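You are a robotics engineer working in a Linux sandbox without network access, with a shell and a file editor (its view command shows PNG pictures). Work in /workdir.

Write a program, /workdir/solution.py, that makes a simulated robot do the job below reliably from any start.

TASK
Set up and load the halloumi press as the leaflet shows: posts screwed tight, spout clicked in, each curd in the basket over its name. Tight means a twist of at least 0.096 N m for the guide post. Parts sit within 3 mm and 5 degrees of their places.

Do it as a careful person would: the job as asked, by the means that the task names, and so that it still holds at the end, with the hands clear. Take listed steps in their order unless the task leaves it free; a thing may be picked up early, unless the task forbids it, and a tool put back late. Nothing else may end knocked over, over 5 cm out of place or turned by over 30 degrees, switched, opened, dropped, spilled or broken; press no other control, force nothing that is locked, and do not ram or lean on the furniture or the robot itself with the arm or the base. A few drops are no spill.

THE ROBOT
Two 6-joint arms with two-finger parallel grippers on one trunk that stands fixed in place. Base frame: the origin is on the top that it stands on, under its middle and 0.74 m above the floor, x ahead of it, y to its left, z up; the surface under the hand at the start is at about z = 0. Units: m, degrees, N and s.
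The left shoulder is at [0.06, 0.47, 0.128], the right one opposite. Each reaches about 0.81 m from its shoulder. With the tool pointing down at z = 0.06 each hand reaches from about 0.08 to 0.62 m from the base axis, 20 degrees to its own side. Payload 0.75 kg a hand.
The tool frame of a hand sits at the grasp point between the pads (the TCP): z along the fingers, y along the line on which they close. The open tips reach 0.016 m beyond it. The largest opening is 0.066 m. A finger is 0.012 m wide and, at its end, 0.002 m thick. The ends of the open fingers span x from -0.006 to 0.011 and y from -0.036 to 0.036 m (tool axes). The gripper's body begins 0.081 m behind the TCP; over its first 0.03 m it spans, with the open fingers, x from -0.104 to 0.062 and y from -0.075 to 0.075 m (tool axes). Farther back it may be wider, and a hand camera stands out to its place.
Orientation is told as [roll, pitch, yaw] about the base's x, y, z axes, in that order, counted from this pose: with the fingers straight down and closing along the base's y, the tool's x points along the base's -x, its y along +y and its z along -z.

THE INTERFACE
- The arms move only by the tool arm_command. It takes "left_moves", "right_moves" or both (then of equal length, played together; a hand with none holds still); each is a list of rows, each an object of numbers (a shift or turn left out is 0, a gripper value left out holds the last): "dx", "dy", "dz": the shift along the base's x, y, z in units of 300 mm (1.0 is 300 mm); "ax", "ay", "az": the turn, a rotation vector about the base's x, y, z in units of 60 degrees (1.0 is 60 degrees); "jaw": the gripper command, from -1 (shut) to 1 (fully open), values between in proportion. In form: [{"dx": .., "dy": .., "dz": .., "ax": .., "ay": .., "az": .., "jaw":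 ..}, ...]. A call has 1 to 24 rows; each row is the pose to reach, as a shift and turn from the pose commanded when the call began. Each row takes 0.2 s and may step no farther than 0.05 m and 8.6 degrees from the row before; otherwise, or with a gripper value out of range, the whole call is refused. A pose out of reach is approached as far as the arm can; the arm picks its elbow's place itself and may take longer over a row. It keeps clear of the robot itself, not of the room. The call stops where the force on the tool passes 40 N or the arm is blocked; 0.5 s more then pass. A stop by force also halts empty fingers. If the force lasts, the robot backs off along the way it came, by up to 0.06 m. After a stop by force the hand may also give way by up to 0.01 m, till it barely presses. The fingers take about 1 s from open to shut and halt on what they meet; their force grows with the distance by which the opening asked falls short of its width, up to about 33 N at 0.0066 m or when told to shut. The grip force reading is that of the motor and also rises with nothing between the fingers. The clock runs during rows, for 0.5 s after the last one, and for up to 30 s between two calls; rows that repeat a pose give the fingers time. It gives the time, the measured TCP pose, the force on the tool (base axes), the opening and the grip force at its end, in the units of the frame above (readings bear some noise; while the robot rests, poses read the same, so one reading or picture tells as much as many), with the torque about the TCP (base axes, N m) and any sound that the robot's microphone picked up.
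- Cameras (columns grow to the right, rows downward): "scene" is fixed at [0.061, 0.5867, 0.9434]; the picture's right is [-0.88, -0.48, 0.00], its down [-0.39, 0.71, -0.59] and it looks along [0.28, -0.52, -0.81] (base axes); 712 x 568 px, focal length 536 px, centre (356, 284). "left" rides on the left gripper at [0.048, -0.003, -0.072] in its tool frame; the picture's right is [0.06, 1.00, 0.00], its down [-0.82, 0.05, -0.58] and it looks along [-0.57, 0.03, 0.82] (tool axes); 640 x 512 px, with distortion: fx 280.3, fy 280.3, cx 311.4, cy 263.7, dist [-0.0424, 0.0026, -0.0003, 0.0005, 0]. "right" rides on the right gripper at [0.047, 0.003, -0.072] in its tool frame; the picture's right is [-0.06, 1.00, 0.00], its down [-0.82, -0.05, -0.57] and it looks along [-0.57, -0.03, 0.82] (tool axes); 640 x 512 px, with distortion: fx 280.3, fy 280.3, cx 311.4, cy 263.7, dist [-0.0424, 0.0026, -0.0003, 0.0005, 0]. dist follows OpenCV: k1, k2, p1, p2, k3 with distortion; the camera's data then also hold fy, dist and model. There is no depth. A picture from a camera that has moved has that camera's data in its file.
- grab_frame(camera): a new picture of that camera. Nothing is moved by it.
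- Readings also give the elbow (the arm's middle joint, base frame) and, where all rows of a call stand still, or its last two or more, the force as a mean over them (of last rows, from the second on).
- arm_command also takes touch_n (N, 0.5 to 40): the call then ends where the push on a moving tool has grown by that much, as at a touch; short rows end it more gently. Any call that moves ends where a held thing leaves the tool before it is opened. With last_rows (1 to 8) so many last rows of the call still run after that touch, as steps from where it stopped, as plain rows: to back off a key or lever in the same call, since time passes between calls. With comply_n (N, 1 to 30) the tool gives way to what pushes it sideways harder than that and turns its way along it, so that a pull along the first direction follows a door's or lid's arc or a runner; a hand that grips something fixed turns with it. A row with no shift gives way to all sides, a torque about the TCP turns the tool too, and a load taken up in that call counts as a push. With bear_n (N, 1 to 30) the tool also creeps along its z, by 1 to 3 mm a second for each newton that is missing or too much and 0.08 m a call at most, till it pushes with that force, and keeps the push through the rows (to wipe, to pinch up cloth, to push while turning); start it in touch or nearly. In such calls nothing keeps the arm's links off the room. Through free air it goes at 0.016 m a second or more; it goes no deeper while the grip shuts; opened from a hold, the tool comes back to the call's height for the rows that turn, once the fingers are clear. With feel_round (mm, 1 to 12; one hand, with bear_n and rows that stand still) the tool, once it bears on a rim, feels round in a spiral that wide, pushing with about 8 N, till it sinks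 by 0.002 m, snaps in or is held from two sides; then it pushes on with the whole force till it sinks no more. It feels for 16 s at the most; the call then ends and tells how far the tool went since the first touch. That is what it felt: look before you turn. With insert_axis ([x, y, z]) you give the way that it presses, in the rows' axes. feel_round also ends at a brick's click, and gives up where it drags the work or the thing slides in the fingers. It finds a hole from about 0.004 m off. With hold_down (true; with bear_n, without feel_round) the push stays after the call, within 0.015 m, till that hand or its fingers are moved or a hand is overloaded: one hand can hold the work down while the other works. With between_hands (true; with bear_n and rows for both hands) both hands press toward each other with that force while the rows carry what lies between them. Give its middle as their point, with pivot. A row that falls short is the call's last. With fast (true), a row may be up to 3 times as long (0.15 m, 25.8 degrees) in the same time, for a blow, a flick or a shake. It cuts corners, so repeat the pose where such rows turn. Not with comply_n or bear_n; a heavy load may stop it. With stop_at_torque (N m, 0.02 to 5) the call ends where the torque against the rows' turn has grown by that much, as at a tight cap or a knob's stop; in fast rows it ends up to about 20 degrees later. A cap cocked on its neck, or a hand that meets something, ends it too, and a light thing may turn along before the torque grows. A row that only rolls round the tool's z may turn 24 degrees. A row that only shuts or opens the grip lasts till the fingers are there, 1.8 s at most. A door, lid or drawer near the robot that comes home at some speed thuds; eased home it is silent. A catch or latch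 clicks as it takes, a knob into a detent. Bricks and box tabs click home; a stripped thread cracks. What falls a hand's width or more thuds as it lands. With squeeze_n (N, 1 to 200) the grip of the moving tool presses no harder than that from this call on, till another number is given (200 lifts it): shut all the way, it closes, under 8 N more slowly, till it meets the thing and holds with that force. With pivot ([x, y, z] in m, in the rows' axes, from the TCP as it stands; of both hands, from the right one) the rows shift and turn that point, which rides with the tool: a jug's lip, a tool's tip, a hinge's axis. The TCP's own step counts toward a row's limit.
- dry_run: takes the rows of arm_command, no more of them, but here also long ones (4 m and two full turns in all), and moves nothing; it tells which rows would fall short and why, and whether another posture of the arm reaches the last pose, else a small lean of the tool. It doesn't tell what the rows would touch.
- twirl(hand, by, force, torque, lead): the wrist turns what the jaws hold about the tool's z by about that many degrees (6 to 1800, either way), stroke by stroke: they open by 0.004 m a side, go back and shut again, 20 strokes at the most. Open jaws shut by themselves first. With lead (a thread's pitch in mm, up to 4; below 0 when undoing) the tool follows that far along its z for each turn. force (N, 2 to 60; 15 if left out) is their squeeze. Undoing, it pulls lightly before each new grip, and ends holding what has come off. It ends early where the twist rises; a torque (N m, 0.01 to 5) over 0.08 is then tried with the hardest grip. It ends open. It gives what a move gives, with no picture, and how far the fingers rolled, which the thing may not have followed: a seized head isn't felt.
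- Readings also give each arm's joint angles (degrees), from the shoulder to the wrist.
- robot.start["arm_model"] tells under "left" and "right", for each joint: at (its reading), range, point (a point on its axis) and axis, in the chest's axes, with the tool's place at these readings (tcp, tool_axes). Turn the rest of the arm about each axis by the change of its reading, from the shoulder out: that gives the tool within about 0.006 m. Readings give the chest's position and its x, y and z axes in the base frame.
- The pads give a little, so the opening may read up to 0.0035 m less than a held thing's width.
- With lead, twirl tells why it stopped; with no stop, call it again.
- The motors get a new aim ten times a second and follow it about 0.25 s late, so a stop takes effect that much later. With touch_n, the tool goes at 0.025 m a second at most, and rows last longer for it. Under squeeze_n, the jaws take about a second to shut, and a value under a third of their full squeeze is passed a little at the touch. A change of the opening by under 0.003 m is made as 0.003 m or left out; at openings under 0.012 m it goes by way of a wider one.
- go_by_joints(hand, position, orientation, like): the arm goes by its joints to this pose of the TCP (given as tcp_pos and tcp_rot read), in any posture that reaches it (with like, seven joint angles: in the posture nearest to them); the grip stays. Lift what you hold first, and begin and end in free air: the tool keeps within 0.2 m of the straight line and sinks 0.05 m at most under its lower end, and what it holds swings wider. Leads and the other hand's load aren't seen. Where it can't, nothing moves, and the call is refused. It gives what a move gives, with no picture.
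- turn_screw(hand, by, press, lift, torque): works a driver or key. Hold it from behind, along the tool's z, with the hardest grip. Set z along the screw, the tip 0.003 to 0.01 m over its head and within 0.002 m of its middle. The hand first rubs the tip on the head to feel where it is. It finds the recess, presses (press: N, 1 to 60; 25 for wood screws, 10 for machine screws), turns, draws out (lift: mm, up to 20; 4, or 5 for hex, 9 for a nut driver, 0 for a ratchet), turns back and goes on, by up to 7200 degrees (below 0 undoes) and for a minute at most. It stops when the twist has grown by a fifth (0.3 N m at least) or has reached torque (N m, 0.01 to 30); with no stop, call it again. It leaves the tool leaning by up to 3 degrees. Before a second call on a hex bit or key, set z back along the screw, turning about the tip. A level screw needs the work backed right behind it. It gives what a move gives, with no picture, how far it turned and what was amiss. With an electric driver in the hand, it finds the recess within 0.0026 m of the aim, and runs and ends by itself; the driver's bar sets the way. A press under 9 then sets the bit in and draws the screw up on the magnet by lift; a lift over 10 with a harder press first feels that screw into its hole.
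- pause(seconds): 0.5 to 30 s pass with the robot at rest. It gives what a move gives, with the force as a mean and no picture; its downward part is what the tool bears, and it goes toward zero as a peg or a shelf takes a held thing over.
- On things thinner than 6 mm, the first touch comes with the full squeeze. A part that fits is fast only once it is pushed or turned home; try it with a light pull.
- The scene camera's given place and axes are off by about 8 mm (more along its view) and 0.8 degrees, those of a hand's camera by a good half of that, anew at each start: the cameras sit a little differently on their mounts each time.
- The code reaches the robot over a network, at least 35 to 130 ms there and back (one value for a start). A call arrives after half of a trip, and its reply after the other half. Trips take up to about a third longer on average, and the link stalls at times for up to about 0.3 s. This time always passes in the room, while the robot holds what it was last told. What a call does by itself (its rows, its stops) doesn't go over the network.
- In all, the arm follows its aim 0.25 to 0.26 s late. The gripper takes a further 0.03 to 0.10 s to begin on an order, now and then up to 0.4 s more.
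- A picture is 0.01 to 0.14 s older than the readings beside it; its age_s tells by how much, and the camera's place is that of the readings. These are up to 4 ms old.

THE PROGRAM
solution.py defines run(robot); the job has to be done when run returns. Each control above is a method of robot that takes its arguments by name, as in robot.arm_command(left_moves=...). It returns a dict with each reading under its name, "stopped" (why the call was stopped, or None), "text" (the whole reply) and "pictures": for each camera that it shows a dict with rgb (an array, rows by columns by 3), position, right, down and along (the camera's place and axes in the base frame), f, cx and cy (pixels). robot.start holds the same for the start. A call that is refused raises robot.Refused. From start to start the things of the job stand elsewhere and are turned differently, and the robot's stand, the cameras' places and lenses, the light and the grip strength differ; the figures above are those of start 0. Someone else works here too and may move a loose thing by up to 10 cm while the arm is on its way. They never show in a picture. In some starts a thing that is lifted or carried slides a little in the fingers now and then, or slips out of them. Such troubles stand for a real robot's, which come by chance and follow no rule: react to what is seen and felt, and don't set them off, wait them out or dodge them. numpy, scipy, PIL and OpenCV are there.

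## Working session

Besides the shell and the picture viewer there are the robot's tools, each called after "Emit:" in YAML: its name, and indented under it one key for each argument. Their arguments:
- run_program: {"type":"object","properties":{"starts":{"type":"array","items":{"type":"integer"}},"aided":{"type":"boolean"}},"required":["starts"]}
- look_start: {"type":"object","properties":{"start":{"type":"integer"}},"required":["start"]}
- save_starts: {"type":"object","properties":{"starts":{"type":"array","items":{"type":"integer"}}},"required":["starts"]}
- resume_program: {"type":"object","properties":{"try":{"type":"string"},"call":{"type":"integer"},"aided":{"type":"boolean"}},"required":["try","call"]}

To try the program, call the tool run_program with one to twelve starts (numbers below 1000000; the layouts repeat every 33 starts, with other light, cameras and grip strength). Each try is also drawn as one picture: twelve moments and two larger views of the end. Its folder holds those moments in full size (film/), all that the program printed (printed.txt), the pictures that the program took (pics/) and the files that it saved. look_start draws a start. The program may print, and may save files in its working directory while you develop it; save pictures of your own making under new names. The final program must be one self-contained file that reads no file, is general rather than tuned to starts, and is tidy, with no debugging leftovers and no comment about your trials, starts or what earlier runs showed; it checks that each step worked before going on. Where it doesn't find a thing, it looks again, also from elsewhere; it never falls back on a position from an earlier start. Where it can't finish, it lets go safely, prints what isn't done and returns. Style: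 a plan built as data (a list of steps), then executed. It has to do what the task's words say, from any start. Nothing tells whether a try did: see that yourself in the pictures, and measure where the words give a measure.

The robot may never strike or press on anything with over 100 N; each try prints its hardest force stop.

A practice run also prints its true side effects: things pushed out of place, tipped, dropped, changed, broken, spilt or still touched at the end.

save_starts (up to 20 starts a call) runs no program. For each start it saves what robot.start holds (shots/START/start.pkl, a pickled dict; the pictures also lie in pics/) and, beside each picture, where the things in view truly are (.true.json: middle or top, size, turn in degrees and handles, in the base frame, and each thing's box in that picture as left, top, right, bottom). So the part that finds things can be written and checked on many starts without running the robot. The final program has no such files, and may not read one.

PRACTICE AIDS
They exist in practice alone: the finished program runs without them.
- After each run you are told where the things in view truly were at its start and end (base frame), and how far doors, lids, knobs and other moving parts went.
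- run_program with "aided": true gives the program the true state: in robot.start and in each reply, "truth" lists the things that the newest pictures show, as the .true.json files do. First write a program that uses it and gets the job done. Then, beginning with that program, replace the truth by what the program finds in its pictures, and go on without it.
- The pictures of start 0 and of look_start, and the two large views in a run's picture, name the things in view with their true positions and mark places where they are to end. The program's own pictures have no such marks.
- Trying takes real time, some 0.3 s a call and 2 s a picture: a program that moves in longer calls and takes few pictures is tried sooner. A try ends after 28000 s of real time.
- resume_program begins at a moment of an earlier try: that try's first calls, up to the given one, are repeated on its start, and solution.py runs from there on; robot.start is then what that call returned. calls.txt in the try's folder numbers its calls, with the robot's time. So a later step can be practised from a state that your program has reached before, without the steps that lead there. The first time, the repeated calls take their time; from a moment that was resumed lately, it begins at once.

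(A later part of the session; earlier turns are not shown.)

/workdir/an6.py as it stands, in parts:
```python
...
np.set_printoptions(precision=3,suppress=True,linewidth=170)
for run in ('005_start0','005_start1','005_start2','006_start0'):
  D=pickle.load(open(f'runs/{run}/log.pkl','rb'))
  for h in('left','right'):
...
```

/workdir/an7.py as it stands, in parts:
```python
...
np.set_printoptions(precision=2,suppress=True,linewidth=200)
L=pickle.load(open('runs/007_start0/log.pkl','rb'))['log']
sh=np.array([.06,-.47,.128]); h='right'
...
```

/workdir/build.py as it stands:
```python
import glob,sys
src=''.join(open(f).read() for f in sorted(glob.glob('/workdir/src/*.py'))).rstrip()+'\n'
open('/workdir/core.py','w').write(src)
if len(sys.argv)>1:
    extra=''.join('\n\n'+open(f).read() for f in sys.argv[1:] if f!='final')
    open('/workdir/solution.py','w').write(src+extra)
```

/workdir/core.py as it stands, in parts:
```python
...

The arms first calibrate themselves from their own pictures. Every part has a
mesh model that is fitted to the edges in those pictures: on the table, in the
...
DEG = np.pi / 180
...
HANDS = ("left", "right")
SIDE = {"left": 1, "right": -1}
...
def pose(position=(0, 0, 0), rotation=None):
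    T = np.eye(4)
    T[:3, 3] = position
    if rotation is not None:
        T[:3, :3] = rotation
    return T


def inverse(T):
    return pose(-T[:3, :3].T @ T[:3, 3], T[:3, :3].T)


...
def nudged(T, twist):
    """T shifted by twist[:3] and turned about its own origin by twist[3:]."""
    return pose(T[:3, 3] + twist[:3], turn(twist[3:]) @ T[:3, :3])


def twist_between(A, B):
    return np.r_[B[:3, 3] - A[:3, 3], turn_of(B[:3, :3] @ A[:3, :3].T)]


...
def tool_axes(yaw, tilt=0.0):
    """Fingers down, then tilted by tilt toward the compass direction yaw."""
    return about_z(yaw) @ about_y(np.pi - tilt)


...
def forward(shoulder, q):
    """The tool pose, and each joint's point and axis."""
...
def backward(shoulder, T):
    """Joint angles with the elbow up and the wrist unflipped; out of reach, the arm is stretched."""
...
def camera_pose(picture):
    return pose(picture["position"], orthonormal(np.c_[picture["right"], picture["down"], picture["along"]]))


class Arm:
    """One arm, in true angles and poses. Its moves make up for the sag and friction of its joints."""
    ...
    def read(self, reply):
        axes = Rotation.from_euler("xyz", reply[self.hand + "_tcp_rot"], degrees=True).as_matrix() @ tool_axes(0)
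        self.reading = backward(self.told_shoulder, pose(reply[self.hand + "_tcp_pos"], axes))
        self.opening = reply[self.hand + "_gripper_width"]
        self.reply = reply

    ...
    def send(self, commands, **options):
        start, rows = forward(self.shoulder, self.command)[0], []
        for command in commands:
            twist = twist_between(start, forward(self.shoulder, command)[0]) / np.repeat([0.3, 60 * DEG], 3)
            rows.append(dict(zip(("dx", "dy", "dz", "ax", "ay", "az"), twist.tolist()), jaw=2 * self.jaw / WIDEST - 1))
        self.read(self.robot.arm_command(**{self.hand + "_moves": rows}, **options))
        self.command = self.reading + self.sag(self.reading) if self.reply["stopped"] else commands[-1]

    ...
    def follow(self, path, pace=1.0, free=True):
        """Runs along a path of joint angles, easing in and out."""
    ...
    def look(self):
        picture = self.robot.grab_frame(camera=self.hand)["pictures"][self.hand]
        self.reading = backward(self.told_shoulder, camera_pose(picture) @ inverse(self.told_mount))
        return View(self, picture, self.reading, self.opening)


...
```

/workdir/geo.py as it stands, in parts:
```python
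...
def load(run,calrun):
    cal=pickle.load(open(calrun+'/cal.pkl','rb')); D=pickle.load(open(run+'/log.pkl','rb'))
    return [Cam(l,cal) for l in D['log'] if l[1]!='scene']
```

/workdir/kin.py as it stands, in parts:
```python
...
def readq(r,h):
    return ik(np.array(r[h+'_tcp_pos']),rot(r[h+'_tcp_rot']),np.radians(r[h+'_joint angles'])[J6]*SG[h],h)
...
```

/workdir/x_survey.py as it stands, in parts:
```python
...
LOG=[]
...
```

```bash
cd /workdir; cat > an8.py <<'E'
from core import *
import pickle,sys
np.set_printoptions(precision=3,suppress=True,linewidth=200)
def chain(L,h,qs,qr):
    sh=np.array([.06,.47*SIDE[h],.128]); T=None; out=[]
    for l in L:
        if l['h']!=h: continue
        A=forward(sh,l['c0'])[0]
        if T is None: T=A
        def tw(c):
            t=twist_between(A,forward(sh,c)[0]); u=np.repeat([qs*.3,qr*60*DEG],3); return np.round(t/u)*u
        C=[backward(sh,nudged(T,tw(c))) for c in l['cmds'][-2:]]
        T=forward(sh,C[-1])[0]; out.append((C[0]-l['after'],C[1]-l['after']))
    return np.degrees(np.array(out))
for qs,qr in [(1e-6,1e-6),(1e-3,1e-3),(1e-6,2e-3),(1e-6,5e-3),(1e-6,1e-2),(1e-6,1/127),(1e-6,1/128),(1e-6,1/255),(1e-6,1/256),(1e-2,1e-2),(1e-6,1/120),(1e-6,1/60),(1e-6,1/240)]:
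    r=[]
    for run in('007_start0','007_start32'):
        L=pickle.load(open(f'runs/{run}/log.pkl','rb'))['log']
        for h in HANDS: r.append(np.diff(chain(L,h,qs,qr)[14:,1],axis=0).std(0))
    print(qs,qr,np.mean(r,0))
E
python3 an8.py
```

```text
1e-06 1e-06 [0.109 0.257 0.358 0.209 0.262 0.245]
0.001 0.001 [0.11  0.263 0.361 0.213 0.269 0.248]
1e-06 0.002 [0.113 0.262 0.37  0.211 0.27  0.249]
1e-06 0.005 [0.122 0.262 0.394 0.247 0.323 0.316]
1e-06 0.01 [0.144 0.281 0.443 0.313 0.419 0.435]
1e-06 0.007874015748031496 [0.131 0.272 0.371 0.274 0.349 0.355]
1e-06 0.0078125 [0.126 0.276 0.39  0.262 0.36  0.327]
1e-06 0.00392156862745098 [0.119 0.263 0.344 0.225 0.279 0.26 ]
1e-06 0.00390625 [0.115 0.257 0.382 0.221 0.298 0.262]
0.01 0.01 [0.212 0.364 0.559 0.308 0.451 0.49 ]
1e-06 0.008333333333333333 [0.129 0.276 0.39  0.28  0.357 0.351]
1e-06 0.016666666666666666 [0.157 0.289 0.411 0.309 0.393 0.403]
1e-06 0.004166666666666667 [0.126 0.261 0.374 0.231 0.287 0.301]
```

```bash
cd /workdir; cat > an9.py <<'E'
from core import *
import pickle,sys,kin
np.set_printoptions(precision=3,suppress=True,linewidth=200)
D=pickle.load(open('runs/006_start0/log.pkl','rb'))
R=[]
for h,cmd,r in D['moves']:
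    q=kin.readq(r,h); R.append(np.degrees(q)-np.array(r[h+'_joint angles'])[kin.J6]*kin.SG[h])
print(np.std(R,0),np.mean(R,0))
R=[];import types
A={h:Arm(types.SimpleNamespace(start=D['start']),h) for h in HANDS}
for l in D['log']:
    h=l[1];a=A[h]; a.read(l[2]); q=backward(a.shoulder,camera_pose(l[3])@inverse(a.told_mount))
    R.append(np.r_[np.degrees(q-a.reading),np.degrees(q)-np.array(l[2][h+'_joint angles'])[kin.J6]*kin.SG[h]])
print(np.std(R,0),np.mean(R,0))
for h,cmd,r in D['moves'][-45:]:
    q=kin.readq(r,h); qc=kin.ik(cmd[0],cmd[1],q,h); print(np.degrees(qc-q),r[h+'_joint angles'])
E
python3 an9.py
```

```text
[0.044 0.046 0.059 0.08  0.057 0.097] [ 0.004 -0.013  0.024 -0.012 -0.035  0.021]
[0.112 0.08  0.113 0.22  0.099 0.248 0.132 0.094 0.127 0.186 0.112 0.213] [-0.021 -0.019  0.079  0.034 -0.042 -0.054 -0.02  -0.036  0.106  0.027 -0.078 -0.035]
[-0.236 -1.632  0.025  0.097 -0.347  0.396] [34.2, 9.7, 0.0, 92.7, 2.9, 70.0, -17.2]
[-0.182 -1.292  0.133  0.363 -0.51   0.108] [21.1, -5.2, 0.0, 123.6, 41.5, 38.0, -67.4]
[ 0.115  0.008 -1.81  -0.297  0.475  0.959] [40.8, 7.8, 0.0, 90.9, 2.3, 57.8, -5.8]
[-0.064 -0.269 -1.366  0.051  0.135  0.605] [40.9, 8.1, 0.0, 90.4, 2.1, 58.0, -5.6]
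[-0.16  -0.169 -1.487  0.087  0.26   0.499] [40.9, 8.2, 0.0, 90.3, 2.1, 58.1, -5.6]
[-0.206 -0.259 -1.288  0.113  0.153  0.441] [40.9, 8.5, 0.0, 89.9, 2.1, 58.2, -5.6]
[-0.273 -0.157 -1.328  0.031  0.083  0.423] [40.9, 8.5, 0.0, 89.7, 2.1, 58.3, -5.6]
[-0.325 -0.234 -1.358  0.105  0.196  0.25 ] [40.7, 8.9, 0.0, 89.3, 2.2, 58.3, -5.7]
[-0.358 -0.116 -1.497  0.124  0.219  0.213] [40.5, 9.1, 0.0, 89.0, 2.3, 58.5, -5.9]
[-0.259 -0.301 -1.228  0.077  0.131  0.324] [40.5, 9.1, 0.0, 89.0, 2.3, 58.5, -5.9]
[-0.157 -0.459 -0.996  0.03   0.052  0.439] [40.5, 9.1, 0.0, 88.9, 2.3, 58.5, -5.9]
[-0.056 -0.616 -0.764 -0.019 -0.026  0.554] [40.5, 9.1, 0.0, 88.9, 2.3, 58.5, -5.9]
[ 0.037 -0.761 -0.569 -0.063 -0.08   0.66 ] [40.5, 9.1, 0.0, 88.9, 2.3, 58.5, -5.9]
[ 0.195 -1.047 -0.186 -0.023 -0.173  0.778] [40.5, 9.1, 0.0, 89.0, 2.2, 58.4, -5.9]
[ 0.405 -1.326 -0.156 -0.097 -0.229  1.017] [40.5, 9.1, 0.0, 89.3, 2.1, 58.4, -5.8]
[ 0.319 -1.524 -0.159 -0.056 -0.125  0.921] [40.8, 9.1, 0.0, 89.6, 2.0, 58.2, -5.5]
[ 0.12  -1.22  -0.545  0.04  -0.037  0.692] [40.8, 9.0, 0.0, 89.6, 2.0, 58.2, -5.5]
[ 0.229 -1.095 -0.711 -0.015  0.001  0.821] [40.8, 9.0, 0.0, 89.7, 2.0, 58.2, -5.5]
[ 0.337 -0.967 -0.863 -0.069  0.022  0.948] [40.8, 9.0, 0.0, 89.6, 2.0, 58.2, -5.5]
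[ 0.294 -0.838 -1.017 -0.007  0.051  0.784] [40.9, 9.0, 0.0, 89.6, 2.0, 58.2, -5.3]
[ 0.32  -0.725 -1.129 -0.023  0.05   0.814] [41.0, 9.0, 0.0, 89.6, 1.9, 58.2, -5.2]
[ 0.333 -0.459 -1.251 -0.053  0.105  0.834] [41.2, 9.0, 0.0, 89.4, 1.8, 58.3, -5.0]
[ 0.253 -0.19  -1.448 -0.03   0.135  0.744] [41.5, 9.0, 0.0, 89.2, 1.7, 58.3, -4.6]
[ 0.155 -0.355 -1.205 -0.026  0.057  0.743] [41.5, 9.0, 0.0, 89.2, 1.7, 58.3, -4.6]
[ 0.04  -0.436 -1.105  0.021  0.14   0.614] [41.5, 9.0, 0.0, 89.2, 1.7, 58.3, -4.6]
[-0.057 -0.574 -0.9    0.071  0.076  0.498] [41.5, 9.0, 0.0, 89.1, 1.7, 58.3, -4.6]
[-0.204 -0.697 -0.735  0.19   0.041  0.208] [41.5, 9.0, 0.0, 89.1, 1.7, 58.3, -4.6]
[-0.372 -0.987 -0.402  0.112 -0.006  0.189] [41.5, 9.0, 0.0, 89.2, 1.8, 58.3, -4.7]
[-0.367 -1.247 -0.271  0.133 -0.076  0.188] [41.3, 9.0, 0.0, 89.4, 1.9, 58.3, -5.0]
[-0.261 -1.478 -0.277  0.107 -0.042  0.309] [40.9, 9.0, 0.0, 89.8, 2.1, 58.2, -5.4]
[-0.041 -1.209 -0.675 -0.005  0.079  0.572] [40.9, 9.0, 0.0, 89.8, 2.1, 58.1, -5.4]
[ 0.009 -1.217 -0.851 -0.139  0.151  0.694] [40.9, 9.0, 0.0, 89.8, 2.1, 58.3, -5.4]
[ 0.028 -1.253 -0.98  -0.128  0.117  0.71 ] [40.9, 9.0, 0.0, 89.8, 2.1, 58.4, -5.4]
[ 0.028 -1.269 -1.113 -0.131  0.266  0.716] [40.9, 9.0, 0.0, 89.8, 2.1, 58.4, -5.4]
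[ 0.03  -1.213 -1.309 -0.113  0.207  0.713] [40.9, 9.0, 0.0, 89.7, 2.1, 58.8, -5.4]
[-0.003 -1.265 -1.404 -0.09   0.256  0.675] [40.9, 9.0, 0.0, 89.5, 2.1, 59.1, -5.4]
[-0.018 -1.314 -1.144 -0.078  0.045  0.648] [40.9, 8.9, 0.0, 88.9, 2.1, 59.6, -5.4]
[-0.018 -1.287 -0.93  -0.073 -0.195  0.638] [40.9, 8.9, 0.0, 88.9, 2.1, 59.6, -5.4]
[ 0.017 -1.207 -0.829 -0.118 -0.08   0.687] [40.9, 8.9, 0.0, 88.9, 2.1, 59.4, -5.4]
[-0.024 -1.211 -0.598  0.01  -0.195  0.577] [40.9, 8.9, 0.0, 88.9, 2.1, 59.3, -5.4]
[ 0.007 -1.195 -0.442 -0.022 -0.169  0.617] [40.9, 8.9, 0.0, 88.9, 2.1, 59.1, -5.4]
[ 0.01  -1.153 -0.271 -0.052 -0.084  0.628] [40.9, 8.9, 0.0, 89.1, 2.1, 58.6, -5.4]
[ 0.012 -1.101 -0.009 -0.068 -0.198  0.628] [40.9, 8.9, 0.0, 89.2, 2.1, 58.3, -5.4]
[ 0.009 -0.972 -0.261 -0.07  -0.075  0.631] [40.9, 8.9, 0.0, 89.7, 2.1, 57.9, -5.4]
[-0.001 -1.017 -0.617 -0.063  0.226  0.63 ] [40.9, 8.9, 0.0, 89.7, 2.1, 58.0, -5.4]
```

```bash
cd /workdir; cat > x_servo.py <<'E'
import pickle
def run(robot):
    np.set_printoptions(precision=2,suppress=True,linewidth=170)
    a=Arm(robot,'right'); LOG=[]
    q0=backward(a.shoulder,pose((.42,-.3,.2),tool_axes(.4,.3)))
    a.follow(np.linspace(a.q,q0,20)); a.read(robot.pause(seconds=20)); base=a.reading.copy(); c0=a.command.copy()
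    def show(t):
        print('%-14s'%t,np.degrees(a.reading-base),np.array(a.reply['right_joint angles'])[[0,1,3,4,5,6]],'%.1f'%a.reply['time'])
    def do(t,ds):
        a.send([c0+np.radians(d) for d in ds]); show(t); LOG.append((ds,a.reading-base,a.reply['time']))
    def rest(s): a.read(robot.pause(seconds=s)); show('pause %s'%s); LOG.append((None,a.reading-base,a.reply['time']))
    Z=np.zeros(6); one=np.ones(6)*[1,-1,1,1,1,1]
    for k in range(3): do('zero',[Z]*4)
    for k in range(4): do('out-back',[one*2,one*2,one*2,Z,Z,Z])
    a.look(); show('look')
    for s in(.5,.5,1,2,5,10): rest(s)
    for k in range(1,11): do('step %.1f'%(k*.1),[one*k*.1])
    for k in range(9,-11,-1): do('step %.1f'%(k*.1),[one*k*.1])
    for d in (2,-2,2):
        do('jump %d'%d,[one*d]); a.look(); show('look')
        for s in(.5,.5,1,2): rest(s)
    pickle.dump(LOG,open('log.pkl','wb'))
E
python3 build.py x_servo.py
```

```text
(no output)
```

Emit:
run_program:
  starts: [0]

```text
start 0: the program crashed; ended at 91 s after 53 calls; force stops 0; side effects: none; picture: runs/008_start0/film.png
truly, at the start (base frame, m): draining board middle [0.38, -0.047, 0.048], turned -90.0 degrees; whey cup middle [0.281, -0.529, 0.023], turned 87.0 degrees; rush basket middle [0.28, 0.264, 0.018], turned 64.0 degrees; plain curd middle [0.272, -0.384, 0.022], turned 71.0 degrees; curd follower middle [0.547, 0.263, 0.015], turned 32.0 degrees; rush basket middle [0.165, 0.239, 0.018], turned 116.0 degrees; mint curd middle [0.156, -0.302, 0.022], turned -140.0 degrees; curd follower middle [0.433, 0.327, 0.015], turned -145.0 degrees; rush basket middle [0.187, 0.356, 0.018], turned -160.0 degrees; plain curd middle [0.711, -0.398, 0.022], turned -105.0 degrees; curd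 follower middle [0.644, 0.276, 0.015], turned -104.0 degrees; rush basket middle [0.43, 0.202, 0.018], turned 147.0 degrees; chilli curd middle [0.462, -0.403, 0.022], turned -178.0 degrees; curd follower middle [0.567, 0.356, 0.015], turned -12.0 degrees; press beam middle [0.238, -0.02, 0.028], turned -92.0 degrees; press weight middle [0.46, -0.502, 0.015], turned 145.0 degrees
truly, at the end (base frame, m): draining board middle [0.38, -0.047, 0.048], turned -90.0 degrees; whey cup middle [0.281, -0.529, 0.023], turned 87.0 degrees; rush basket middle [0.28, 0.264, 0.018], turned 64.0 degrees; plain curd middle [0.272, -0.384, 0.022], turned 71.0 degrees; curd follower middle [0.547, 0.263, 0.015], turned 32.0 degrees; rush basket middle [0.165, 0.239, 0.018], turned 116.0 degrees; mint curd middle [0.156, -0.302, 0.022], turned -140.0 degrees; curd follower middle [0.433, 0.327, 0.015], turned -145.0 degrees; rush basket middle [0.187, 0.356, 0.018], turned -160.0 degrees; plain curd middle [0.711, -0.398, 0.022], turned -105.0 degrees; curd follower middle [0.644, 0.276, 0.015], turned -104.0 degrees; rush basket middle [0.43, 0.202, 0.018], turned 147.0 degrees; chilli curd middle [0.462, -0.403, 0.022], turned -178.0 degrees; curd follower middle [0.567, 0.356, 0.015], turned -12.0 degrees; press beam middle [0.238, -0.02, 0.028], turned -92.0 degrees; press weight middle [0.46, -0.502, 0.015], turned 145.0 degrees
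.15  0.26] [ 25.8  -3.7 101.2  -0.7  65.4   3. ] 75.6
step -0.2      [ 0.12 -0.03  0.11 -0.03  0.12  0.13] [ 25.7  -3.5 101.2  -0.7  65.4   2.9] 76.5
step -0.3      [ 0.01  0.05  0.04 -0.37  0.13 -0.02] [ 25.6  -3.4 101.1  -1.   65.4   2.7] 77.3
step -0.4      [-0.05  0.2  -0.12 -0.35  0.13 -0.09] [ 25.5  -3.2 100.9  -1.   65.4   2.7] 78.1
step -0.5      [-0.13  0.21 -0.13 -0.53 -0.27 -0.18] [ 25.5  -3.2 100.9  -1.2  65.1   2.7] 79.0
step -0.6      [-0.26  0.21 -0.16 -0.6  -0.33 -0.28] [ 25.3  -3.2 100.9  -1.2  65.    2.5] 79.8
step -0.7      [-0.48  0.27 -0.15 -0.64 -0.4  -0.47] [ 25.1  -3.1 100.8  -1.2  65.    2.2] 80.6
step -0.8      [-0.61  0.55 -0.44 -0.59 -0.3  -0.62] [ 24.9  -2.9 100.6  -1.2  65.    2.1] 81.5
step -0.9      [-0.63  0.55 -0.45 -0.79 -0.68 -0.64] [ 24.9  -2.9 100.6  -1.4  64.6   2.1] 82.3
step -1.0      [-0.64  0.56 -0.48 -0.79 -0.76 -0.65] [ 24.9  -2.9 100.6  -1.4  64.6   2. ] 83.1
jump 2         [ 1.83 -1.22  1.23  1.74  2.04  1.59] [ 27.4  -4.7 102.3   1.1  67.4   4.4] 83.9
look           [ 1.79 -1.39  1.51  1.83  2.01  1.67] [ 27.4  -4.7 102.3   1.1  67.4   4.4] 83.9
pause 0.5      [ 1.83 -1.32  1.35  1.83  2.21  1.65] [ 27.4  -4.7 102.4   1.2  67.5   4.5] 85.2
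pause 0.5      [ 1.84 -1.35  1.4   1.83  2.19  1.67] [ 27.4  -4.8 102.4   1.2  67.5   4.5] 86.3
pause 1        [ 1.84 -1.39  1.47  1.83  2.17  1.67] [ 27.4  -4.8 102.5   1.2  67.5   4.5] 87.9
pause 2        [ 1.88 -1.43  1.53  1.82  2.14  1.71] [ 27.4  -4.8 102.5   1.2  67.5   4.5] 90.5
Traceback (most recent call last):
  File "solution.py", line 709, in run
    do('jump %d'%d,[one*d]); a.look(); show('look')
    ~~^^^^^^^^^^^^^^^^^^^^^
  File "solution.py", line 699, in do
    a.send([c0+np.radians(d) for d in ds]); show(t); LOG.append((ds,a.reading-base,a.reply['time']))
    ~~~~~~^^^^^^^^^^^^^^^^^^^^^^^^^^^^^^^^
  File "solution.py", line 524, in send
    self.read(self.robot.arm_command(**{self.hand + "_moves": rows}, **options))
              ~~~~~~~~~~~~~~~~~~~~~~^^^^^^^^^^^^^^^^^^^^^^^^^^^^^^^^^^^^^^^^^^^
Refused: row 1 steps farther than a row can; nothing moved
```

```bash
cd /workdir; cat runs/008_start0/printed.txt
```

```text
zero           [ 0.   -0.06  0.09 -0.01 -0.13  0.01] [ 25.5  -3.4 101.1  -0.6  65.3   2.7] 25.1
zero           [ 0.   -0.06  0.09 -0.01 -0.13  0.01] [ 25.5  -3.4 101.1  -0.6  65.3   2.7] 26.5
zero           [ 0.   -0.06  0.07 -0.01 -0.11  0.  ] [ 25.5  -3.4 101.1  -0.6  65.3   2.7] 27.9
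out-back       [ 0.31 -0.23  0.33 -0.05  0.19  0.22] [ 25.9  -3.7 101.4  -0.7  65.5   3. ] 29.8
out-back       [ 0.31 -0.27  0.46  0.06  0.11  0.18] [ 25.8  -3.7 101.5  -0.5  65.4   2.9] 31.6
out-back       [ 0.24 -0.44  0.51  0.06  0.42  0.2 ] [ 25.8  -3.8 101.5  -0.5  65.8   3. ] 33.4
out-back       [ 0.26 -0.44  0.62  0.02  0.22  0.34] [ 25.8  -3.8 101.6  -0.6  65.6   3. ] 35.2
look           [ 0.23 -0.47  0.7   0.11  0.14  0.3 ] [ 25.8  -3.8 101.6  -0.6  65.6   3. ] 35.2
pause 0.5      [ 0.23 -0.4   0.51  0.03  0.29  0.31] [ 25.8  -3.8 101.5  -0.6  65.6   3. ] 36.5
pause 0.5      [ 0.24 -0.38  0.46  0.02  0.23  0.32] [ 25.8  -3.8 101.5  -0.6  65.6   3. ] 37.6
pause 1        [ 0.23 -0.33  0.36  0.02  0.27  0.31] [ 25.8  -3.8 101.4  -0.6  65.6   3. ] 39.2
pause 2        [ 0.19 -0.34  0.31  0.03  0.23  0.26] [ 25.8  -3.8 101.4  -0.6  65.6   3. ] 41.9
pause 5        [ 0.17 -0.32  0.21  0.03  0.21  0.25] [ 25.7  -3.7 101.2  -0.6  65.5   3. ] 47.5
pause 10       [ 0.11 -0.28  0.14  0.04  0.13  0.18] [ 25.7  -3.7 101.1  -0.6  65.5   3. ] 58.1
step 0.1       [ 0.08 -0.27  0.13  0.05  0.13  0.15] [ 25.7  -3.7 101.1  -0.6  65.5   3. ] 58.9
step 0.2       [ 0.13 -0.27  0.15 -0.07  0.12  0.25] [ 25.7  -3.7 101.1  -0.7  65.5   2.9] 59.8
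step 0.3       [ 0.13 -0.21  0.05  0.43  0.44  0.23] [ 25.7  -3.7 101.1  -0.2  65.7   3. ] 60.6
step 0.4       [ 0.14 -0.23  0.07  0.43  0.44  0.24] [ 25.7  -3.7 101.1  -0.2  65.7   3. ] 61.4
step 0.5       [ 0.14 -0.24  0.08  0.42  0.44  0.25] [ 25.7  -3.7 101.2  -0.2  65.7   3. ] 62.2
step 0.6       [ 0.26 -0.3   0.19  0.81  0.56  0.3 ] [ 25.8  -3.7 101.2   0.2  65.9   3.1] 63.1
step 0.7       [ 0.41 -0.25  0.25  0.66  0.66  0.51] [ 26.   -3.7 101.3   0.   66.    3.2] 63.9
step 0.8       [ 0.56 -0.26  0.34  0.62  0.68  0.67] [ 26.1  -3.7 101.4   0.   66.    3.4] 64.7
step 0.9       [ 0.59 -0.28  0.34  1.05  1.08  0.63] [ 26.2  -3.7 101.4   0.4  66.4   3.4] 65.6
step 1.0       [ 0.6  -0.31  0.37  1.05  1.18  0.65] [ 26.2  -3.7 101.4   0.4  66.5   3.4] 66.4
step 0.9       [ 0.61 -0.37  0.44  1.05  1.17  0.66] [ 26.2  -3.7 101.4   0.4  66.5   3.4] 67.2
step 0.8       [ 0.63 -0.38  0.44  1.04  1.17  0.68] [ 26.2  -3.7 101.4   0.4  66.6   3.5] 68.1
step 0.7       [ 0.6  -0.36  0.41  0.73  0.8   0.67] [ 26.2  -3.8 101.4   0.1  66.1   3.4] 69.0
step 0.6       [ 0.58 -0.38  0.44  0.84  0.79  0.61] [ 26.2  -3.8 101.4   0.1  66.2   3.4] 69.8
step 0.5       [ 0.64 -0.37  0.46  0.42  0.78  0.73] [ 26.2  -3.8 101.4  -0.2  66.2   3.4] 70.7
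step 0.4       [ 0.61 -0.36  0.42  0.42  0.82  0.71] [ 26.2  -3.8 101.4  -0.2  66.2   3.4] 71.5
step 0.3       [ 0.49 -0.38  0.22  0.46  0.93  0.57] [ 26.1  -3.8 101.3  -0.2  66.3   3.3] 72.3
step 0.2       [ 0.51 -0.35  0.17  0.1   0.17  0.63] [ 26.1  -3.8 101.2  -0.5  65.5   3.3] 73.2
step 0.1       [ 0.34 -0.42  0.22  0.2   0.38  0.33] [ 25.9  -3.8 101.2  -0.4  65.7   3.1] 74.0
step 0.0       [ 0.36 -0.31  0.13 -0.11  0.29  0.38] [ 25.9  -3.8 101.2  -0.7  65.6   3.1] 74.8
step -0.1      [ 0.24 -0.31  0.16 -0.08  0.15  0.26] [ 25.8  -3.7 101.2  -0.7  65.4   3. ] 75.6
step -0.2      [ 0.12 -0.03  0.11 -0.03  0.12  0.13] [ 25.7  -3.5 101.2  -0.7  65.4   2.9] 76.5
step -0.3      [ 0.01  0.05  0.04 -0.37  0.13 -0.02] [ 25.6  -3.4 101.1  -1.   65.4   2.7] 77.3
step -0.4      [-0.05  0.2  -0.12 -0.35  0.13 -0.09] [ 25.5  -3.2 100.9  -1.   65.4   2.7] 78.1
step -0.5      [-0.13  0.21 -0.13 -0.53 -0.27 -0.18] [ 25.5  -3.2 100.9  -1.2  65.1   2.7] 79.0
step -0.6      [-0.26  0.21 -0.16 -0.6  -0.33 -0.28] [ 25.3  -3.2 100.9  -1.2  65.    2.5] 79.8
step -0.7      [-0.48  0.27 -0.15 -0.64 -0.4  -0.47] [ 25.1  -3.1 100.8  -1.2  65.    2.2] 80.6
step -0.8      [-0.61  0.55 -0.44 -0.59 -0.3  -0.62] [ 24.9  -2.9 100.6  -1.2  65.    2.1] 81.5
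step -0.9      [-0.63  0.55 -0.45 -0.79 -0.68 -0.64] [ 24.9  -2.9 100.6  -1.4  64.6   2.1] 82.3
step -1.0      [-0.64  0.56 -0.48 -0.79 -0.76 -0.65] [ 24.9  -2.9 100.6  -1.4  64.6   2. ] 83.1
jump 2         [ 1.83 -1.22  1.23  1.74  2.04  1.59] [ 27.4  -4.7 102.3   1.1  67.4   4.4] 83.9
look           [ 1.79 -1.39  1.51  1.83  2.01  1.67] [ 27.4  -4.7 102.3   1.1  67.4   4.4] 83.9
pause 0.5      [ 1.83 -1.32  1.35  1.83  2.21  1.65] [ 27.4  -4.7 102.4   1.2  67.5   4.5] 85.2
pause 0.5      [ 1.84 -1.35  1.4   1.83  2.19  1.67] [ 27.4  -4.8 102.4   1.2  67.5   4.5] 86.3
pause 1        [ 1.84 -1.39  1.47  1.83  2.17  1.67] [ 27.4  -4.8 102.5   1.2  67.5   4.5] 87.9
pause 2        [ 1.88 -1.43  1.53  1.82  2.14  1.71] [ 27.4  -4.8 102.5   1.2  67.5   4.5] 90.5
Traceback (most recent call last):
  File "solution.py", line 709, in run
    do('jump %d'%d,[one*d]); a.look(); show('look')
    ~~^^^^^^^^^^^^^^^^^^^^^
  File "solution.py", line 699, in do
    a.send([c0+np.radians(d) for d in ds]); show(t); LOG.append((ds,a.reading-base,a.reply['time']))
    ~~~~~~^^^^^^^^^^^^^^^^^^^^^^^^^^^^^^^^
  File "solution.py", line 524, in send
    self.read(self.robot.arm_command(**{self.hand + "_moves": rows}, **options))
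              ~~~~~~~~~~~~~~~~~~~~~~^^^^^^^^^^^^^^^^^^^^^^^^^^^^^^^^^^^^^^^^^^^
Refused: row 1 steps farther than a row can; nothing moved
```

```bash
cd /workdir; cat > an9.py <<'E'
from core import *
import pickle,sys,kin,types
np.set_printoptions(precision=3,suppress=True,linewidth=200)
for run in('006_start0','005_start1','005_start2'):
  D=pickle.load(open(f'runs/{run}/log.pkl','rb'))
  for h in HANDS:
    a=Arm(types.SimpleNamespace(start=D['start']),h); R=[]
    for l in D['log']:
        if l[1]!=h: continue
        a.read(l[2]); R.append(twist_between(a.told_mount,inverse(a.tool)@camera_pose(l[3]))*np.repeat([1e3,1/DEG],3))
    a.read(D['start'])
    print(run,h,np.mean(R,0),np.std(R,0),'start',twist_between(a.told_mount,inverse(a.tool)@camera_pose(D['start']['pictures'][h]))*np.repeat([1e3,1/DEG],3))
E
python3 an9.py; cat > x_servo.py <<'E'
import pickle
def run(robot):
    np.set_printoptions(precision=2,suppress=True,linewidth=170)
    a=Arm(robot,'right')
    q0=backward(a.shoulder,pose((.42,-.3,.2),tool_axes(.4,.3)))
    a.follow(np.linspace(a.q,q0,20)); a.read(robot.pause(seconds=10)); base=a.reading.copy(); T0=a.tool
    for key,step,n in(('ax',.1/60,14),('ay',.1/60,14),('az',.1/60,14),('dy',.3/300,24),('dz',.3/300,24),('ax',-.03/60,20)):
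        for k in range(n):
            a.read(robot.arm_command(right_moves=[{key:step}]))
            print(key,k+1,twist_between(T0,a.tool)*np.repeat([1e3,1/DEG],3),np.degrees(a.reading-base),a.reply['right_wrist_force'])
E
python3 build.py x_servo.py
```

```text
006_start0 left [-0.015 -0.039  0.111  0.062 -0.018 -0.02 ] [0.223 0.261 0.177 0.063 0.039 0.045] start [ 0.141  0.169  0.129  0.039 -0.032  0.028]
006_start0 right [ 0.258 -0.038  0.204 -0.018 -0.029  0.01 ] [0.386 0.265 0.138 0.051 0.056 0.043] start [-0.127  0.099 -0.121  0.005  0.022 -0.006]
005_start1 left [ 0.327 -0.094  0.213  0.039  0.038 -0.005] [0.203 0.141 0.13  0.04  0.041 0.031] start [-0.088 -0.247 -0.095 -0.018 -0.011 -0.031]
005_start1 right [ 0.285  0.443 -0.067  0.041 -0.044 -0.027] [0.22  0.182 0.166 0.037 0.033 0.028] start [-0.297 -0.083  0.098 -0.041 -0.002 -0.04 ]
005_start2 left [-0.123  0.257  0.017 -0.006  0.013 -0.012] [0.234 0.174 0.172 0.036 0.035 0.03 ] start [ 0.271 -0.035  0.188 -0.05   0.024  0.037]
005_start2 right [-0.326 -0.025  0.219  0.015 -0.004 -0.021] [0.246 0.212 0.174 0.034 0.03  0.029] start [-0.05   0.396  0.063 -0.015  0.035  0.017]
```

Emit:
run_program:
  starts: [0]

```text
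start 0: the program ran to its end; ended at 105 s after 112 calls; force stops 0; side effects: none; picture: runs/009_start0/film.png
truly, at the start (base frame, m): draining board middle [0.38, -0.047, 0.048], turned -90.0 degrees; whey cup middle [0.281, -0.529, 0.023], turned 87.0 degrees; rush basket middle [0.28, 0.264, 0.018], turned 64.0 degrees; plain curd middle [0.272, -0.384, 0.022], turned 71.0 degrees; curd follower middle [0.547, 0.263, 0.015], turned 32.0 degrees; rush basket middle [0.165, 0.239, 0.018], turned 116.0 degrees; mint curd middle [0.156, -0.302, 0.022], turned -140.0 degrees; curd follower middle [0.433, 0.327, 0.015], turned -145.0 degrees; rush basket middle [0.187, 0.356, 0.018], turned -160.0 degrees; plain curd middle [0.711, -0.398, 0.022], turned -105.0 degrees; curd follower middle [0.644, 0.276, 0.015], turned -104.0 degrees; rush basket middle [0.43, 0.202, 0.018], turned 147.0 degrees; chilli curd middle [0.462, -0.403, 0.022], turned -178.0 degrees; curd follower middle [0.567, 0.356, 0.015], turned -12.0 degrees; press beam middle [0.238, -0.02, 0.028], turned -92.0 degrees; press weight middle [0.46, -0.502, 0.015], turned 145.0 degrees
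truly, at the end (base frame, m): draining board middle [0.38, -0.047, 0.048], turned -90.0 degrees; whey cup middle [0.281, -0.529, 0.023], turned 87.0 degrees; rush basket middle [0.28, 0.264, 0.018], turned 64.0 degrees; plain curd middle [0.272, -0.384, 0.022], turned 71.0 degrees; curd follower middle [0.547, 0.263, 0.015], turned 32.0 degrees; rush basket middle [0.165, 0.239, 0.018], turned 116.0 degrees; mint curd middle [0.156, -0.302, 0.022], turned -140.0 degrees; curd follower middle [0.433, 0.327, 0.015], turned -145.0 degrees; rush basket middle [0.187, 0.356, 0.018], turned -160.0 degrees; plain curd middle [0.711, -0.398, 0.022], turned -105.0 degrees; curd follower middle [0.644, 0.276, 0.015], turned -104.0 degrees; rush basket middle [0.43, 0.202, 0.018], turned 147.0 degrees; chilli curd middle [0.462, -0.403, 0.022], turned -178.0 degrees; curd follower middle [0.567, 0.356, 0.015], turned -12.0 degrees; press beam middle [0.238, -0.02, 0.028], turned -92.0 degrees; press weight middle [0.46, -0.502, 0.015], turned 145.0 degrees
, -3.2]
dz 20 [-1.5   5.5   4.9   1.38  1.9   1.2 ] [-0.41  0.76 -2.01  2.64  2.4  -1.98] [-5.2, -4.1, -3.9]
dz 21 [-1.4   5.6   5.1   1.38  1.9   1.2 ] [-0.4   0.78 -2.07  2.64  2.44 -1.97] [-4.4, -3.6, -3.4]
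dz 22 [-1.3   5.7   5.2   1.38  1.9   1.2 ] [-0.39  0.8  -2.12  2.63  2.46 -1.96] [-5.5, -3.2, -3.1]
dz 23 [-1.2   5.8   5.4   1.42  1.8   1.2 ] [-0.39  0.76 -2.09  2.63  2.38 -1.96] [-4.3, -2.5, -2.4]
dz 24 [-1.1   5.8   5.7   1.42  1.8   1.2 ] [-0.39  0.77 -2.16  2.63  2.43 -1.96] [-3.9, -2.9, -3.3]
ax 1 [-1.2   5.8   5.8   1.38  1.9   1.2 ] [-0.39  0.81 -2.25  2.63  2.58 -1.95] [-5.7, -3.2, -4.3]
ax 2 [-1.1   5.9   6.    1.42  1.8   1.2 ] [-0.38  0.77 -2.22  2.62  2.49 -1.94] [-4.7, -2.5, -3.7]
ax 3 [-1.    6.    6.1   1.42  1.8   1.2 ] [-0.37  0.8  -2.27  2.62  2.51 -1.93] [-4.9, -2.6, -3.4]
ax 4 [-1.2   5.9   6.3   1.38  1.9   1.2 ] [-0.37  0.81 -2.34  2.62  2.67 -1.93] [-5.7, -3.1, -4.3]
ax 5 [-0.5   4.7   6.3   1.06  1.65  1.18] [-0.38  0.78 -2.29  2.22  2.57 -1.89] [-5.0, -3.6, -2.8]
ax 6 [-0.4   4.8   6.5   1.06  1.65  1.18] [-0.38  0.8  -2.36  2.22  2.61 -1.88] [-4.8, -2.8, -3.4]
ax 7 [-0.3   4.9   6.7   1.06  1.65  1.18] [-0.37  0.82 -2.42  2.22  2.65 -1.87] [-4.7, -3.1, -2.9]
ax 8 [-0.2   5.    6.8   1.06  1.65  1.18] [-0.36  0.84 -2.46  2.21  2.67 -1.86] [-4.4, -3.4, -3.7]
ax 9 [-0.3   5.2   7.    1.1   1.56  1.19] [-0.32  0.78 -2.41  2.2   2.58 -1.82] [-3.7, -2.5, -3.4]
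ax 10 [-0.2   5.3   7.1   1.1   1.56  1.19] [-0.31  0.8  -2.45  2.2   2.61 -1.82] [-2.8, -2.4, -2.8]
ax 11 [-0.2   5.3   7.2   1.1   1.56  1.19] [-0.31  0.8  -2.47  2.2   2.63 -1.81] [-2.9, -2.4, -2.2]
ax 12 [-0.1   5.4   7.2   1.1   1.56  1.19] [-0.31  0.82 -2.5   2.2   2.63 -1.81] [-1.5, -1.0, -1.9]
ax 13 [-0.1   5.5   7.3   1.1   1.56  1.19] [-0.29  0.83 -2.53  2.19  2.65 -1.79] [-2.1, -2.3, -0.9]
ax 14 [-0.1   5.5   7.4   1.1   1.56  1.19] [-0.29  0.83 -2.54  2.19  2.67 -1.79] [-2.2, -1.5, -1.3]
ax 15 [-0.1   5.6   7.4   1.1   1.56  1.19] [-0.28  0.84 -2.55  2.19  2.67 -1.77] [-1.4, -1.0, -1.0]
ax 16 [-0.    5.7   7.5   1.1   1.56  1.19] [-0.27  0.86 -2.6   2.18  2.69 -1.76] [-1.6, -0.9, -1.6]
ax 17 [0.1  5.5  7.8  1.14 1.47 1.19] [-0.3   0.79 -2.56  2.19  2.62 -1.8 ] [-2.0, -2.7, -0.9]
ax 18 [0.1  5.6  7.8  1.14 1.47 1.19] [-0.29  0.8  -2.57  2.19  2.62 -1.79] [-2.0, -1.6, -0.5]
ax 19 [0.1  5.6  7.9  1.14 1.47 1.19] [-0.29  0.8  -2.59  2.19  2.64 -1.79] [-1.3, -1.2, -1.7]
ax 20 [0.1  5.7  7.9  1.14 1.47 1.19] [-0.27  0.81 -2.6   2.18  2.64 -1.77] [-1.9, -2.5, -1.7]
```

```bash
cd /workdir; head -82 runs/009_start0/printed.txt | cut -c1-125
```

```text
ax 1 [0. 0. 0. 0. 0. 0.] [0. 0. 0. 0. 0. 0.] [1.1, -0.5, 0.1]
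ax 2 [0. 0. 0. 0. 0. 0.] [0. 0. 0. 0. 0. 0.] [0.2, 1.0, 0.0]
ax 3 [-0.   0.   0.1 -0.   0.   0. ] [ 0.   -0.   -0.02  0.    0.02 -0.  ] [1.3, 0.4, -0.1]
ax 4 [-0.9   1.6   0.2   0.53  0.22  0.08] [-0.03 -0.04  0.02  0.64  0.   -0.2 ] [1.2, 1.4, -0.1]
ax 5 [-0.9   1.7   0.2   0.62  0.26  0.01] [-0.05 -0.04  0.01  0.72 -0.   -0.16] [0.7, 1.1, 0.6]
ax 6 [-0.9   1.6   0.2   0.62  0.26  0.01] [-0.07 -0.05  0.02  0.73 -0.   -0.18] [0.3, 1.9, 0.3]
ax 7 [-0.9   1.6   0.2   0.62  0.26  0.01] [-0.07 -0.05  0.02  0.73 -0.   -0.18] [0.1, 0.9, -0.3]
ax 8 [-0.8   1.6   0.2   0.62  0.26  0.01] [-0.08 -0.03  0.    0.73 -0.   -0.19] [0.9, 1.3, 0.2]
ax 9 [-0.8   1.5   0.3   0.62  0.26  0.01] [-0.09 -0.04 -0.01  0.73  0.02 -0.2 ] [1.6, 0.8, 0.5]
ax 10 [-0.8   1.5   0.3   0.62  0.26  0.01] [-0.09 -0.04 -0.01  0.73  0.02 -0.2 ] [0.9, 1.0, 0.3]
ax 11 [-0.2   1.5   0.    1.18  0.39  0.08] [-0.47 -0.01  0.04  1.48 -0.19 -0.78] [2.2, 1.5, 1.8]
ax 12 [-0.3   1.5   0.    1.18  0.39  0.08] [-0.46 -0.02  0.06  1.48 -0.19 -0.78] [1.5, 0.9, 1.0]
ax 13 [0.1  1.7  0.1  1.22 0.3  0.08] [-0.46 -0.    0.03  1.47 -0.29 -0.77] [2.0, 1.4, 1.3]
ax 14 [0.1  1.6  0.   1.22 0.3  0.08] [-0.47 -0.01  0.06  1.48 -0.31 -0.79] [0.9, 2.5, 1.3]
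ay 1 [0.1  1.6  0.   1.22 0.3  0.08] [-0.47 -0.01  0.06  1.48 -0.31 -0.79] [1.7, 2.2, 1.1]
ay 2 [0.1  1.5  0.   1.22 0.3  0.08] [-0.49 -0.02  0.07  1.48 -0.31 -0.81] [0.9, 2.1, 1.2]
ay 3 [ 0.1   1.4  -0.1   1.22  0.3   0.08] [-0.5  -0.02  0.09  1.49 -0.33 -0.82] [3.0, 1.8, 2.3]
ay 4 [ 0.1   1.4  -0.1   1.22  0.3   0.08] [-0.5  -0.02  0.09  1.49 -0.33 -0.82] [2.0, 1.9, 0.4]
ay 5 [-0.    1.4  -0.2   1.22  0.3   0.08] [-0.49 -0.03  0.13  1.49 -0.35 -0.81] [2.9, 1.9, 1.0]
ay 6 [-1.4   1.3  -0.3   1.6   0.89  0.16] [-0.76 -0.05  0.1   2.21  0.08 -1.26] [-1.6, 0.5, -2.6]
ay 7 [-1.3   1.3  -0.2   1.6   0.89  0.16] [-0.76 -0.04  0.07  2.21  0.1  -1.27] [-2.2, 0.6, -2.2]
ay 8 [-1.3   1.3  -0.1   1.6   0.89  0.16] [-0.76 -0.04  0.05  2.21  0.12 -1.27] [-1.7, 0.5, -1.1]
ay 9 [-1.2   1.3  -0.1   1.6   0.89  0.16] [-0.77 -0.02  0.03  2.22  0.12 -1.27] [-0.7, 0.2, -1.0]
ay 10 [-1.2   1.3  -0.    1.6   0.89  0.16] [-0.77 -0.02  0.01  2.22  0.14 -1.27] [-1.6, 0.2, -1.4]
ay 11 [-2.7   1.    0.    1.45  1.26  0.15] [-0.72 -0.06 -0.02  2.21  0.61 -1.21] [-6.7, -1.8, -3.4]
ay 12 [-2.6   1.    0.2   1.45  1.26  0.15] [-0.73 -0.05 -0.07  2.21  0.65 -1.21] [-5.1, -1.8, -2.6]
ay 13 [-2.4   1.    0.3   1.45  1.26  0.15] [-0.74 -0.02 -0.13  2.22  0.68 -1.23] [-6.2, -1.5, -2.7]
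ay 14 [-3.1   0.8   0.1   1.46  1.48  0.17] [-0.78 -0.03 -0.11  2.35  0.87 -1.32] [-5.7, -1.8, -1.7]
az 1 [-3.    0.8   0.2   1.46  1.48  0.17] [-0.79 -0.02 -0.15  2.35  0.89 -1.32] [-4.4, -1.1, -2.8]
az 2 [-2.9   0.8   0.3   1.46  1.48  0.17] [-0.8  -0.   -0.18  2.35  0.91 -1.33] [-5.0, -1.3, -2.9]
az 3 [-2.7   0.8   0.4   1.46  1.48  0.17] [-0.81  0.03 -0.24  2.35  0.94 -1.34] [-6.4, -1.4, -3.0]
az 4 [-2.6   0.8   0.3   1.46  1.48  0.17] [-0.82  0.05 -0.24  2.36  0.92 -1.35] [-5.3, -1.8, -2.9]
az 5 [-2.7   0.5   0.5   1.46  1.48  0.17] [-0.86  0.   -0.23  2.37  0.95 -1.39] [-5.7, -2.0, -2.6]
az 6 [-2.4   0.7   0.7   1.58  1.43  0.71] [-0.99  0.01 -0.26  2.67  0.89 -2.12] [-3.6, -0.4, -0.9]
az 7 [-2.3   0.7   0.7   1.58  1.43  0.61] [-0.98  0.03 -0.27  2.64  0.89 -2.  ] [-2.6, -0.3, -0.9]
az 8 [-2.3   0.6   0.8   1.58  1.43  0.61] [-0.99  0.02 -0.28  2.64  0.91 -2.02] [-2.2, -0.2, 0.4]
az 9 [-2.2   0.6   0.8   1.58  1.43  0.61] [-1.    0.03 -0.3   2.64  0.91 -2.03] [-1.9, -0.1, 0.5]
az 10 [-2.    0.7   0.4   1.58  1.43  0.61] [-1.    0.09 -0.28  2.64  0.84 -2.03] [-1.4, 0.9, -0.4]
az 11 [-2.8   0.3   0.5   1.46  1.71  1.2 ] [-1.11  0.11 -0.38  2.86  1.25 -2.78] [-6.7, -1.7, -2.5]
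az 12 [-2.7   0.3   0.7   1.54  1.75  1.23] [-1.17  0.12 -0.43  2.99  1.29 -2.89] [-6.0, -1.2, -2.4]
az 13 [-2.6   0.3   0.8   1.54  1.75  1.23] [-1.18  0.14 -0.47  2.99  1.31 -2.9 ] [-5.3, -2.1, -1.9]
az 14 [-2.5   0.3   0.9   1.54  1.75  1.23] [-1.19  0.15 -0.51  2.99  1.33 -2.91] [-5.4, -2.5, -2.0]
dy 1 [-2.3   0.3   0.9   1.54  1.75  1.23] [-1.2   0.18 -0.54  3.    1.33 -2.92] [-6.6, -2.6, -2.8]
dy 2 [-2.3   0.2   0.7   1.58  1.66  1.23] [-1.22  0.12 -0.42  3.    1.17 -2.94] [-5.1, -2.4, -3.1]
dy 3 [-2.2   0.3   0.8   1.58  1.66  1.13] [-1.19  0.14 -0.46  2.96  1.19 -2.81] [-5.3, -2.0, -1.8]
dy 4 [-2.1   0.3   0.7   1.58  1.66  1.13] [-1.2   0.16 -0.46  2.97  1.17 -2.82] [-5.2, -2.6, -1.6]
dy 5 [-1.8   0.5  -0.4   1.51  1.84  1.23] [-1.21  0.38 -0.53  3.    1.23 -2.93] [-6.3, -3.4, -3.6]
dy 6 [-1.7   0.6  -0.2   1.51  1.84  1.23] [-1.2   0.4  -0.59  3.    1.27 -2.92] [-5.7, -3.4, -3.4]
dy 7 [-1.6   0.6  -0.1   1.42  1.8   1.2 ] [-1.15  0.41 -0.63  2.87  1.29 -2.82] [-4.4, -3.6, -3.0]
dy 8 [-1.5   0.7   0.    1.46  1.71  1.2 ] [-1.14  0.37 -0.59  2.87  1.19 -2.82] [-5.6, -3.4, -2.6]
dy 9 [-1.3   0.8   0.4   1.46  1.71  1.2 ] [-1.14  0.4  -0.7   2.87  1.27 -2.81] [-4.2, -2.3, -1.9]
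dy 10 [-1.2   0.9   0.5   1.46  1.71  1.2 ] [-1.13  0.43 -0.75  2.87  1.29 -2.8 ] [-4.5, -2.1, -1.5]
dy 11 [-1.1   0.9   0.6   1.46  1.71  1.1 ] [-1.12  0.44 -0.78  2.83  1.31 -2.68] [-3.1, -2.9, -1.6]
dy 12 [-1.    1.    0.7   1.46  1.71  1.1 ] [-1.11  0.46 -0.82  2.83  1.33 -2.67] [-4.7, -3.1, -1.7]
dy 13 [-1.    1.1   0.7   1.46  1.71  1.1 ] [-1.09  0.47 -0.83  2.82  1.33 -2.65] [-4.6, -3.5, -1.5]
dy 14 [-0.9   1.2   0.8   1.5   1.62  1.1 ] [-1.09  0.43 -0.79  2.82  1.23 -2.65] [-4.2, -2.9, -1.4]
dy 15 [-0.8   1.2   0.9   1.5   1.62  1.1 ] [-1.09  0.45 -0.83  2.82  1.25 -2.66] [-3.8, -2.4, -2.5]
dy 16 [-1.1   2.3   1.    1.5   1.62  1.1 ] [-0.9   0.48 -0.88  2.77  1.27 -2.45] [-5.6, -3.1, -1.8]
dy 17 [-1.    2.4   1.1   1.5   1.62  1.1 ] [-0.9   0.5  -0.93  2.76  1.29 -2.44] [-4.1, -2.4, -1.4]
dy 18 [-0.9   2.5   1.1   1.5   1.62  1.1 ] [-0.89  0.52 -0.96  2.76  1.29 -2.43] [-5.0, -3.1, -2.3]
dy 19 [-0.9   2.6   1.2   1.5   1.62  1.1 ] [-0.87  0.53 -0.98  2.76  1.31 -2.41] [-4.5, -3.0, -2.3]
dy 20 [-1.3   3.5   1.    1.5   1.62  1.1 ] [-0.71  0.54 -0.95  2.71  1.27 -2.24] [-5.2, -4.4, -3.0]
dy 21 [-1.2   3.5   1.1   1.5   1.62  1.1 ] [-0.71  0.55 -0.99  2.71  1.29 -2.24] [-4.3, -4.0, -2.2]
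dy 22 [-1.1   3.6   1.    1.5   1.62  1.1 ] [-0.71  0.58 -1.    2.71  1.27 -2.24] [-4.4, -3.9, -2.8]
dy 23 [-1.1   3.7   1.1   1.5   1.62  1.1 ] [-0.69  0.58 -1.02  2.7   1.29 -2.22] [-4.5, -4.0, -2.9]
dy 24 [-1.    3.8   1.2   1.5   1.62  1.1 ] [-0.68  0.61 -1.07  2.7   1.31 -2.21] [-4.7, -3.1, -3.1]
dz 1 [-1.5   5.    1.1   1.5   1.62  1.1 ] [-0.47  0.62 -1.06  2.63  1.29 -1.97] [-5.2, -3.4, -2.3]
dz 2 [-1.5   5.    1.2   1.5   1.62  1.1 ] [-0.47  0.62 -1.08  2.63  1.31 -1.97] [-3.9, -2.6, -2.7]
dz 3 [-1.4   5.1   1.1   1.5   1.62  1.1 ] [-0.46  0.64 -1.09  2.63  1.29 -1.97] [-5.1, -2.6, -2.9]
dz 4 [-1.8   5.    1.    1.42  1.8   1.1 ] [-0.45  0.69 -1.16  2.63  1.52 -1.95] [-6.4, -2.7, -4.4]
dz 5 [-1.7   5.1   1.2   1.42  1.8   1.1 ] [-0.44  0.71 -1.23  2.63  1.56 -1.94] [-6.6, -2.9, -3.8]
dz 6 [-1.6   5.1   1.3   1.46  1.71  1.1 ] [-0.44  0.67 -1.17  2.63  1.45 -1.95] [-4.8, -3.4, -3.1]
dz 7 [-1.9   5.    1.6   1.38  1.89  1.1 ] [-0.44  0.72 -1.33  2.63  1.76 -1.93] [-5.4, -3.5, -2.8]
dz 8 [-1.6   5.2   2.    1.42  1.8   1.1 ] [-0.43  0.72 -1.39  2.62  1.71 -1.92] [-6.0, -2.7, -3.6]
dz 9 [-1.5   5.3   2.1   1.42  1.8   1.1 ] [-0.42  0.74 -1.43  2.62  1.74 -1.91] [-5.6, -3.3, -2.7]
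dz 10 [-1.4   5.4   2.3   1.42  1.8   1.1 ] [-0.42  0.76 -1.49  2.62  1.78 -1.9 ] [-3.5, -3.8, -2.8]
dz 11 [-1.7   5.3   2.3   1.38  1.89  1.1 ] [-0.41  0.76 -1.51  2.62  1.9  -1.89] [-5.7, -3.1, -4.3]
dz 12 [-1.6   5.4   2.5   1.38  1.89  1.1 ] [-0.4   0.78 -1.58  2.61  1.94 -1.88] [-5.3, -3.0, -3.6]
dz 13 [-1.6   5.2   2.6   1.42  1.8   1.1 ] [-0.43  0.7  -1.49  2.62  1.83 -1.92] [-4.6, -3.3, -4.0]
dz 14 [-1.6   5.2   2.7   1.38  1.89  1.1 ] [-0.43  0.76 -1.59  2.62  1.97 -1.92] [-5.2, -3.3, -3.5]
dz 15 [-1.7   5.    3.2   1.38  1.89  1.1 ] [-0.46  0.72 -1.64  2.63  2.06 -1.94] [-5.1, -3.2, -4.1]
dz 16 [-1.7   5.1   3.4   1.38  1.89  1.1 ] [-0.44  0.72 -1.68  2.62  2.1  -1.92] [-4.4, -3.5, -3.5]
```

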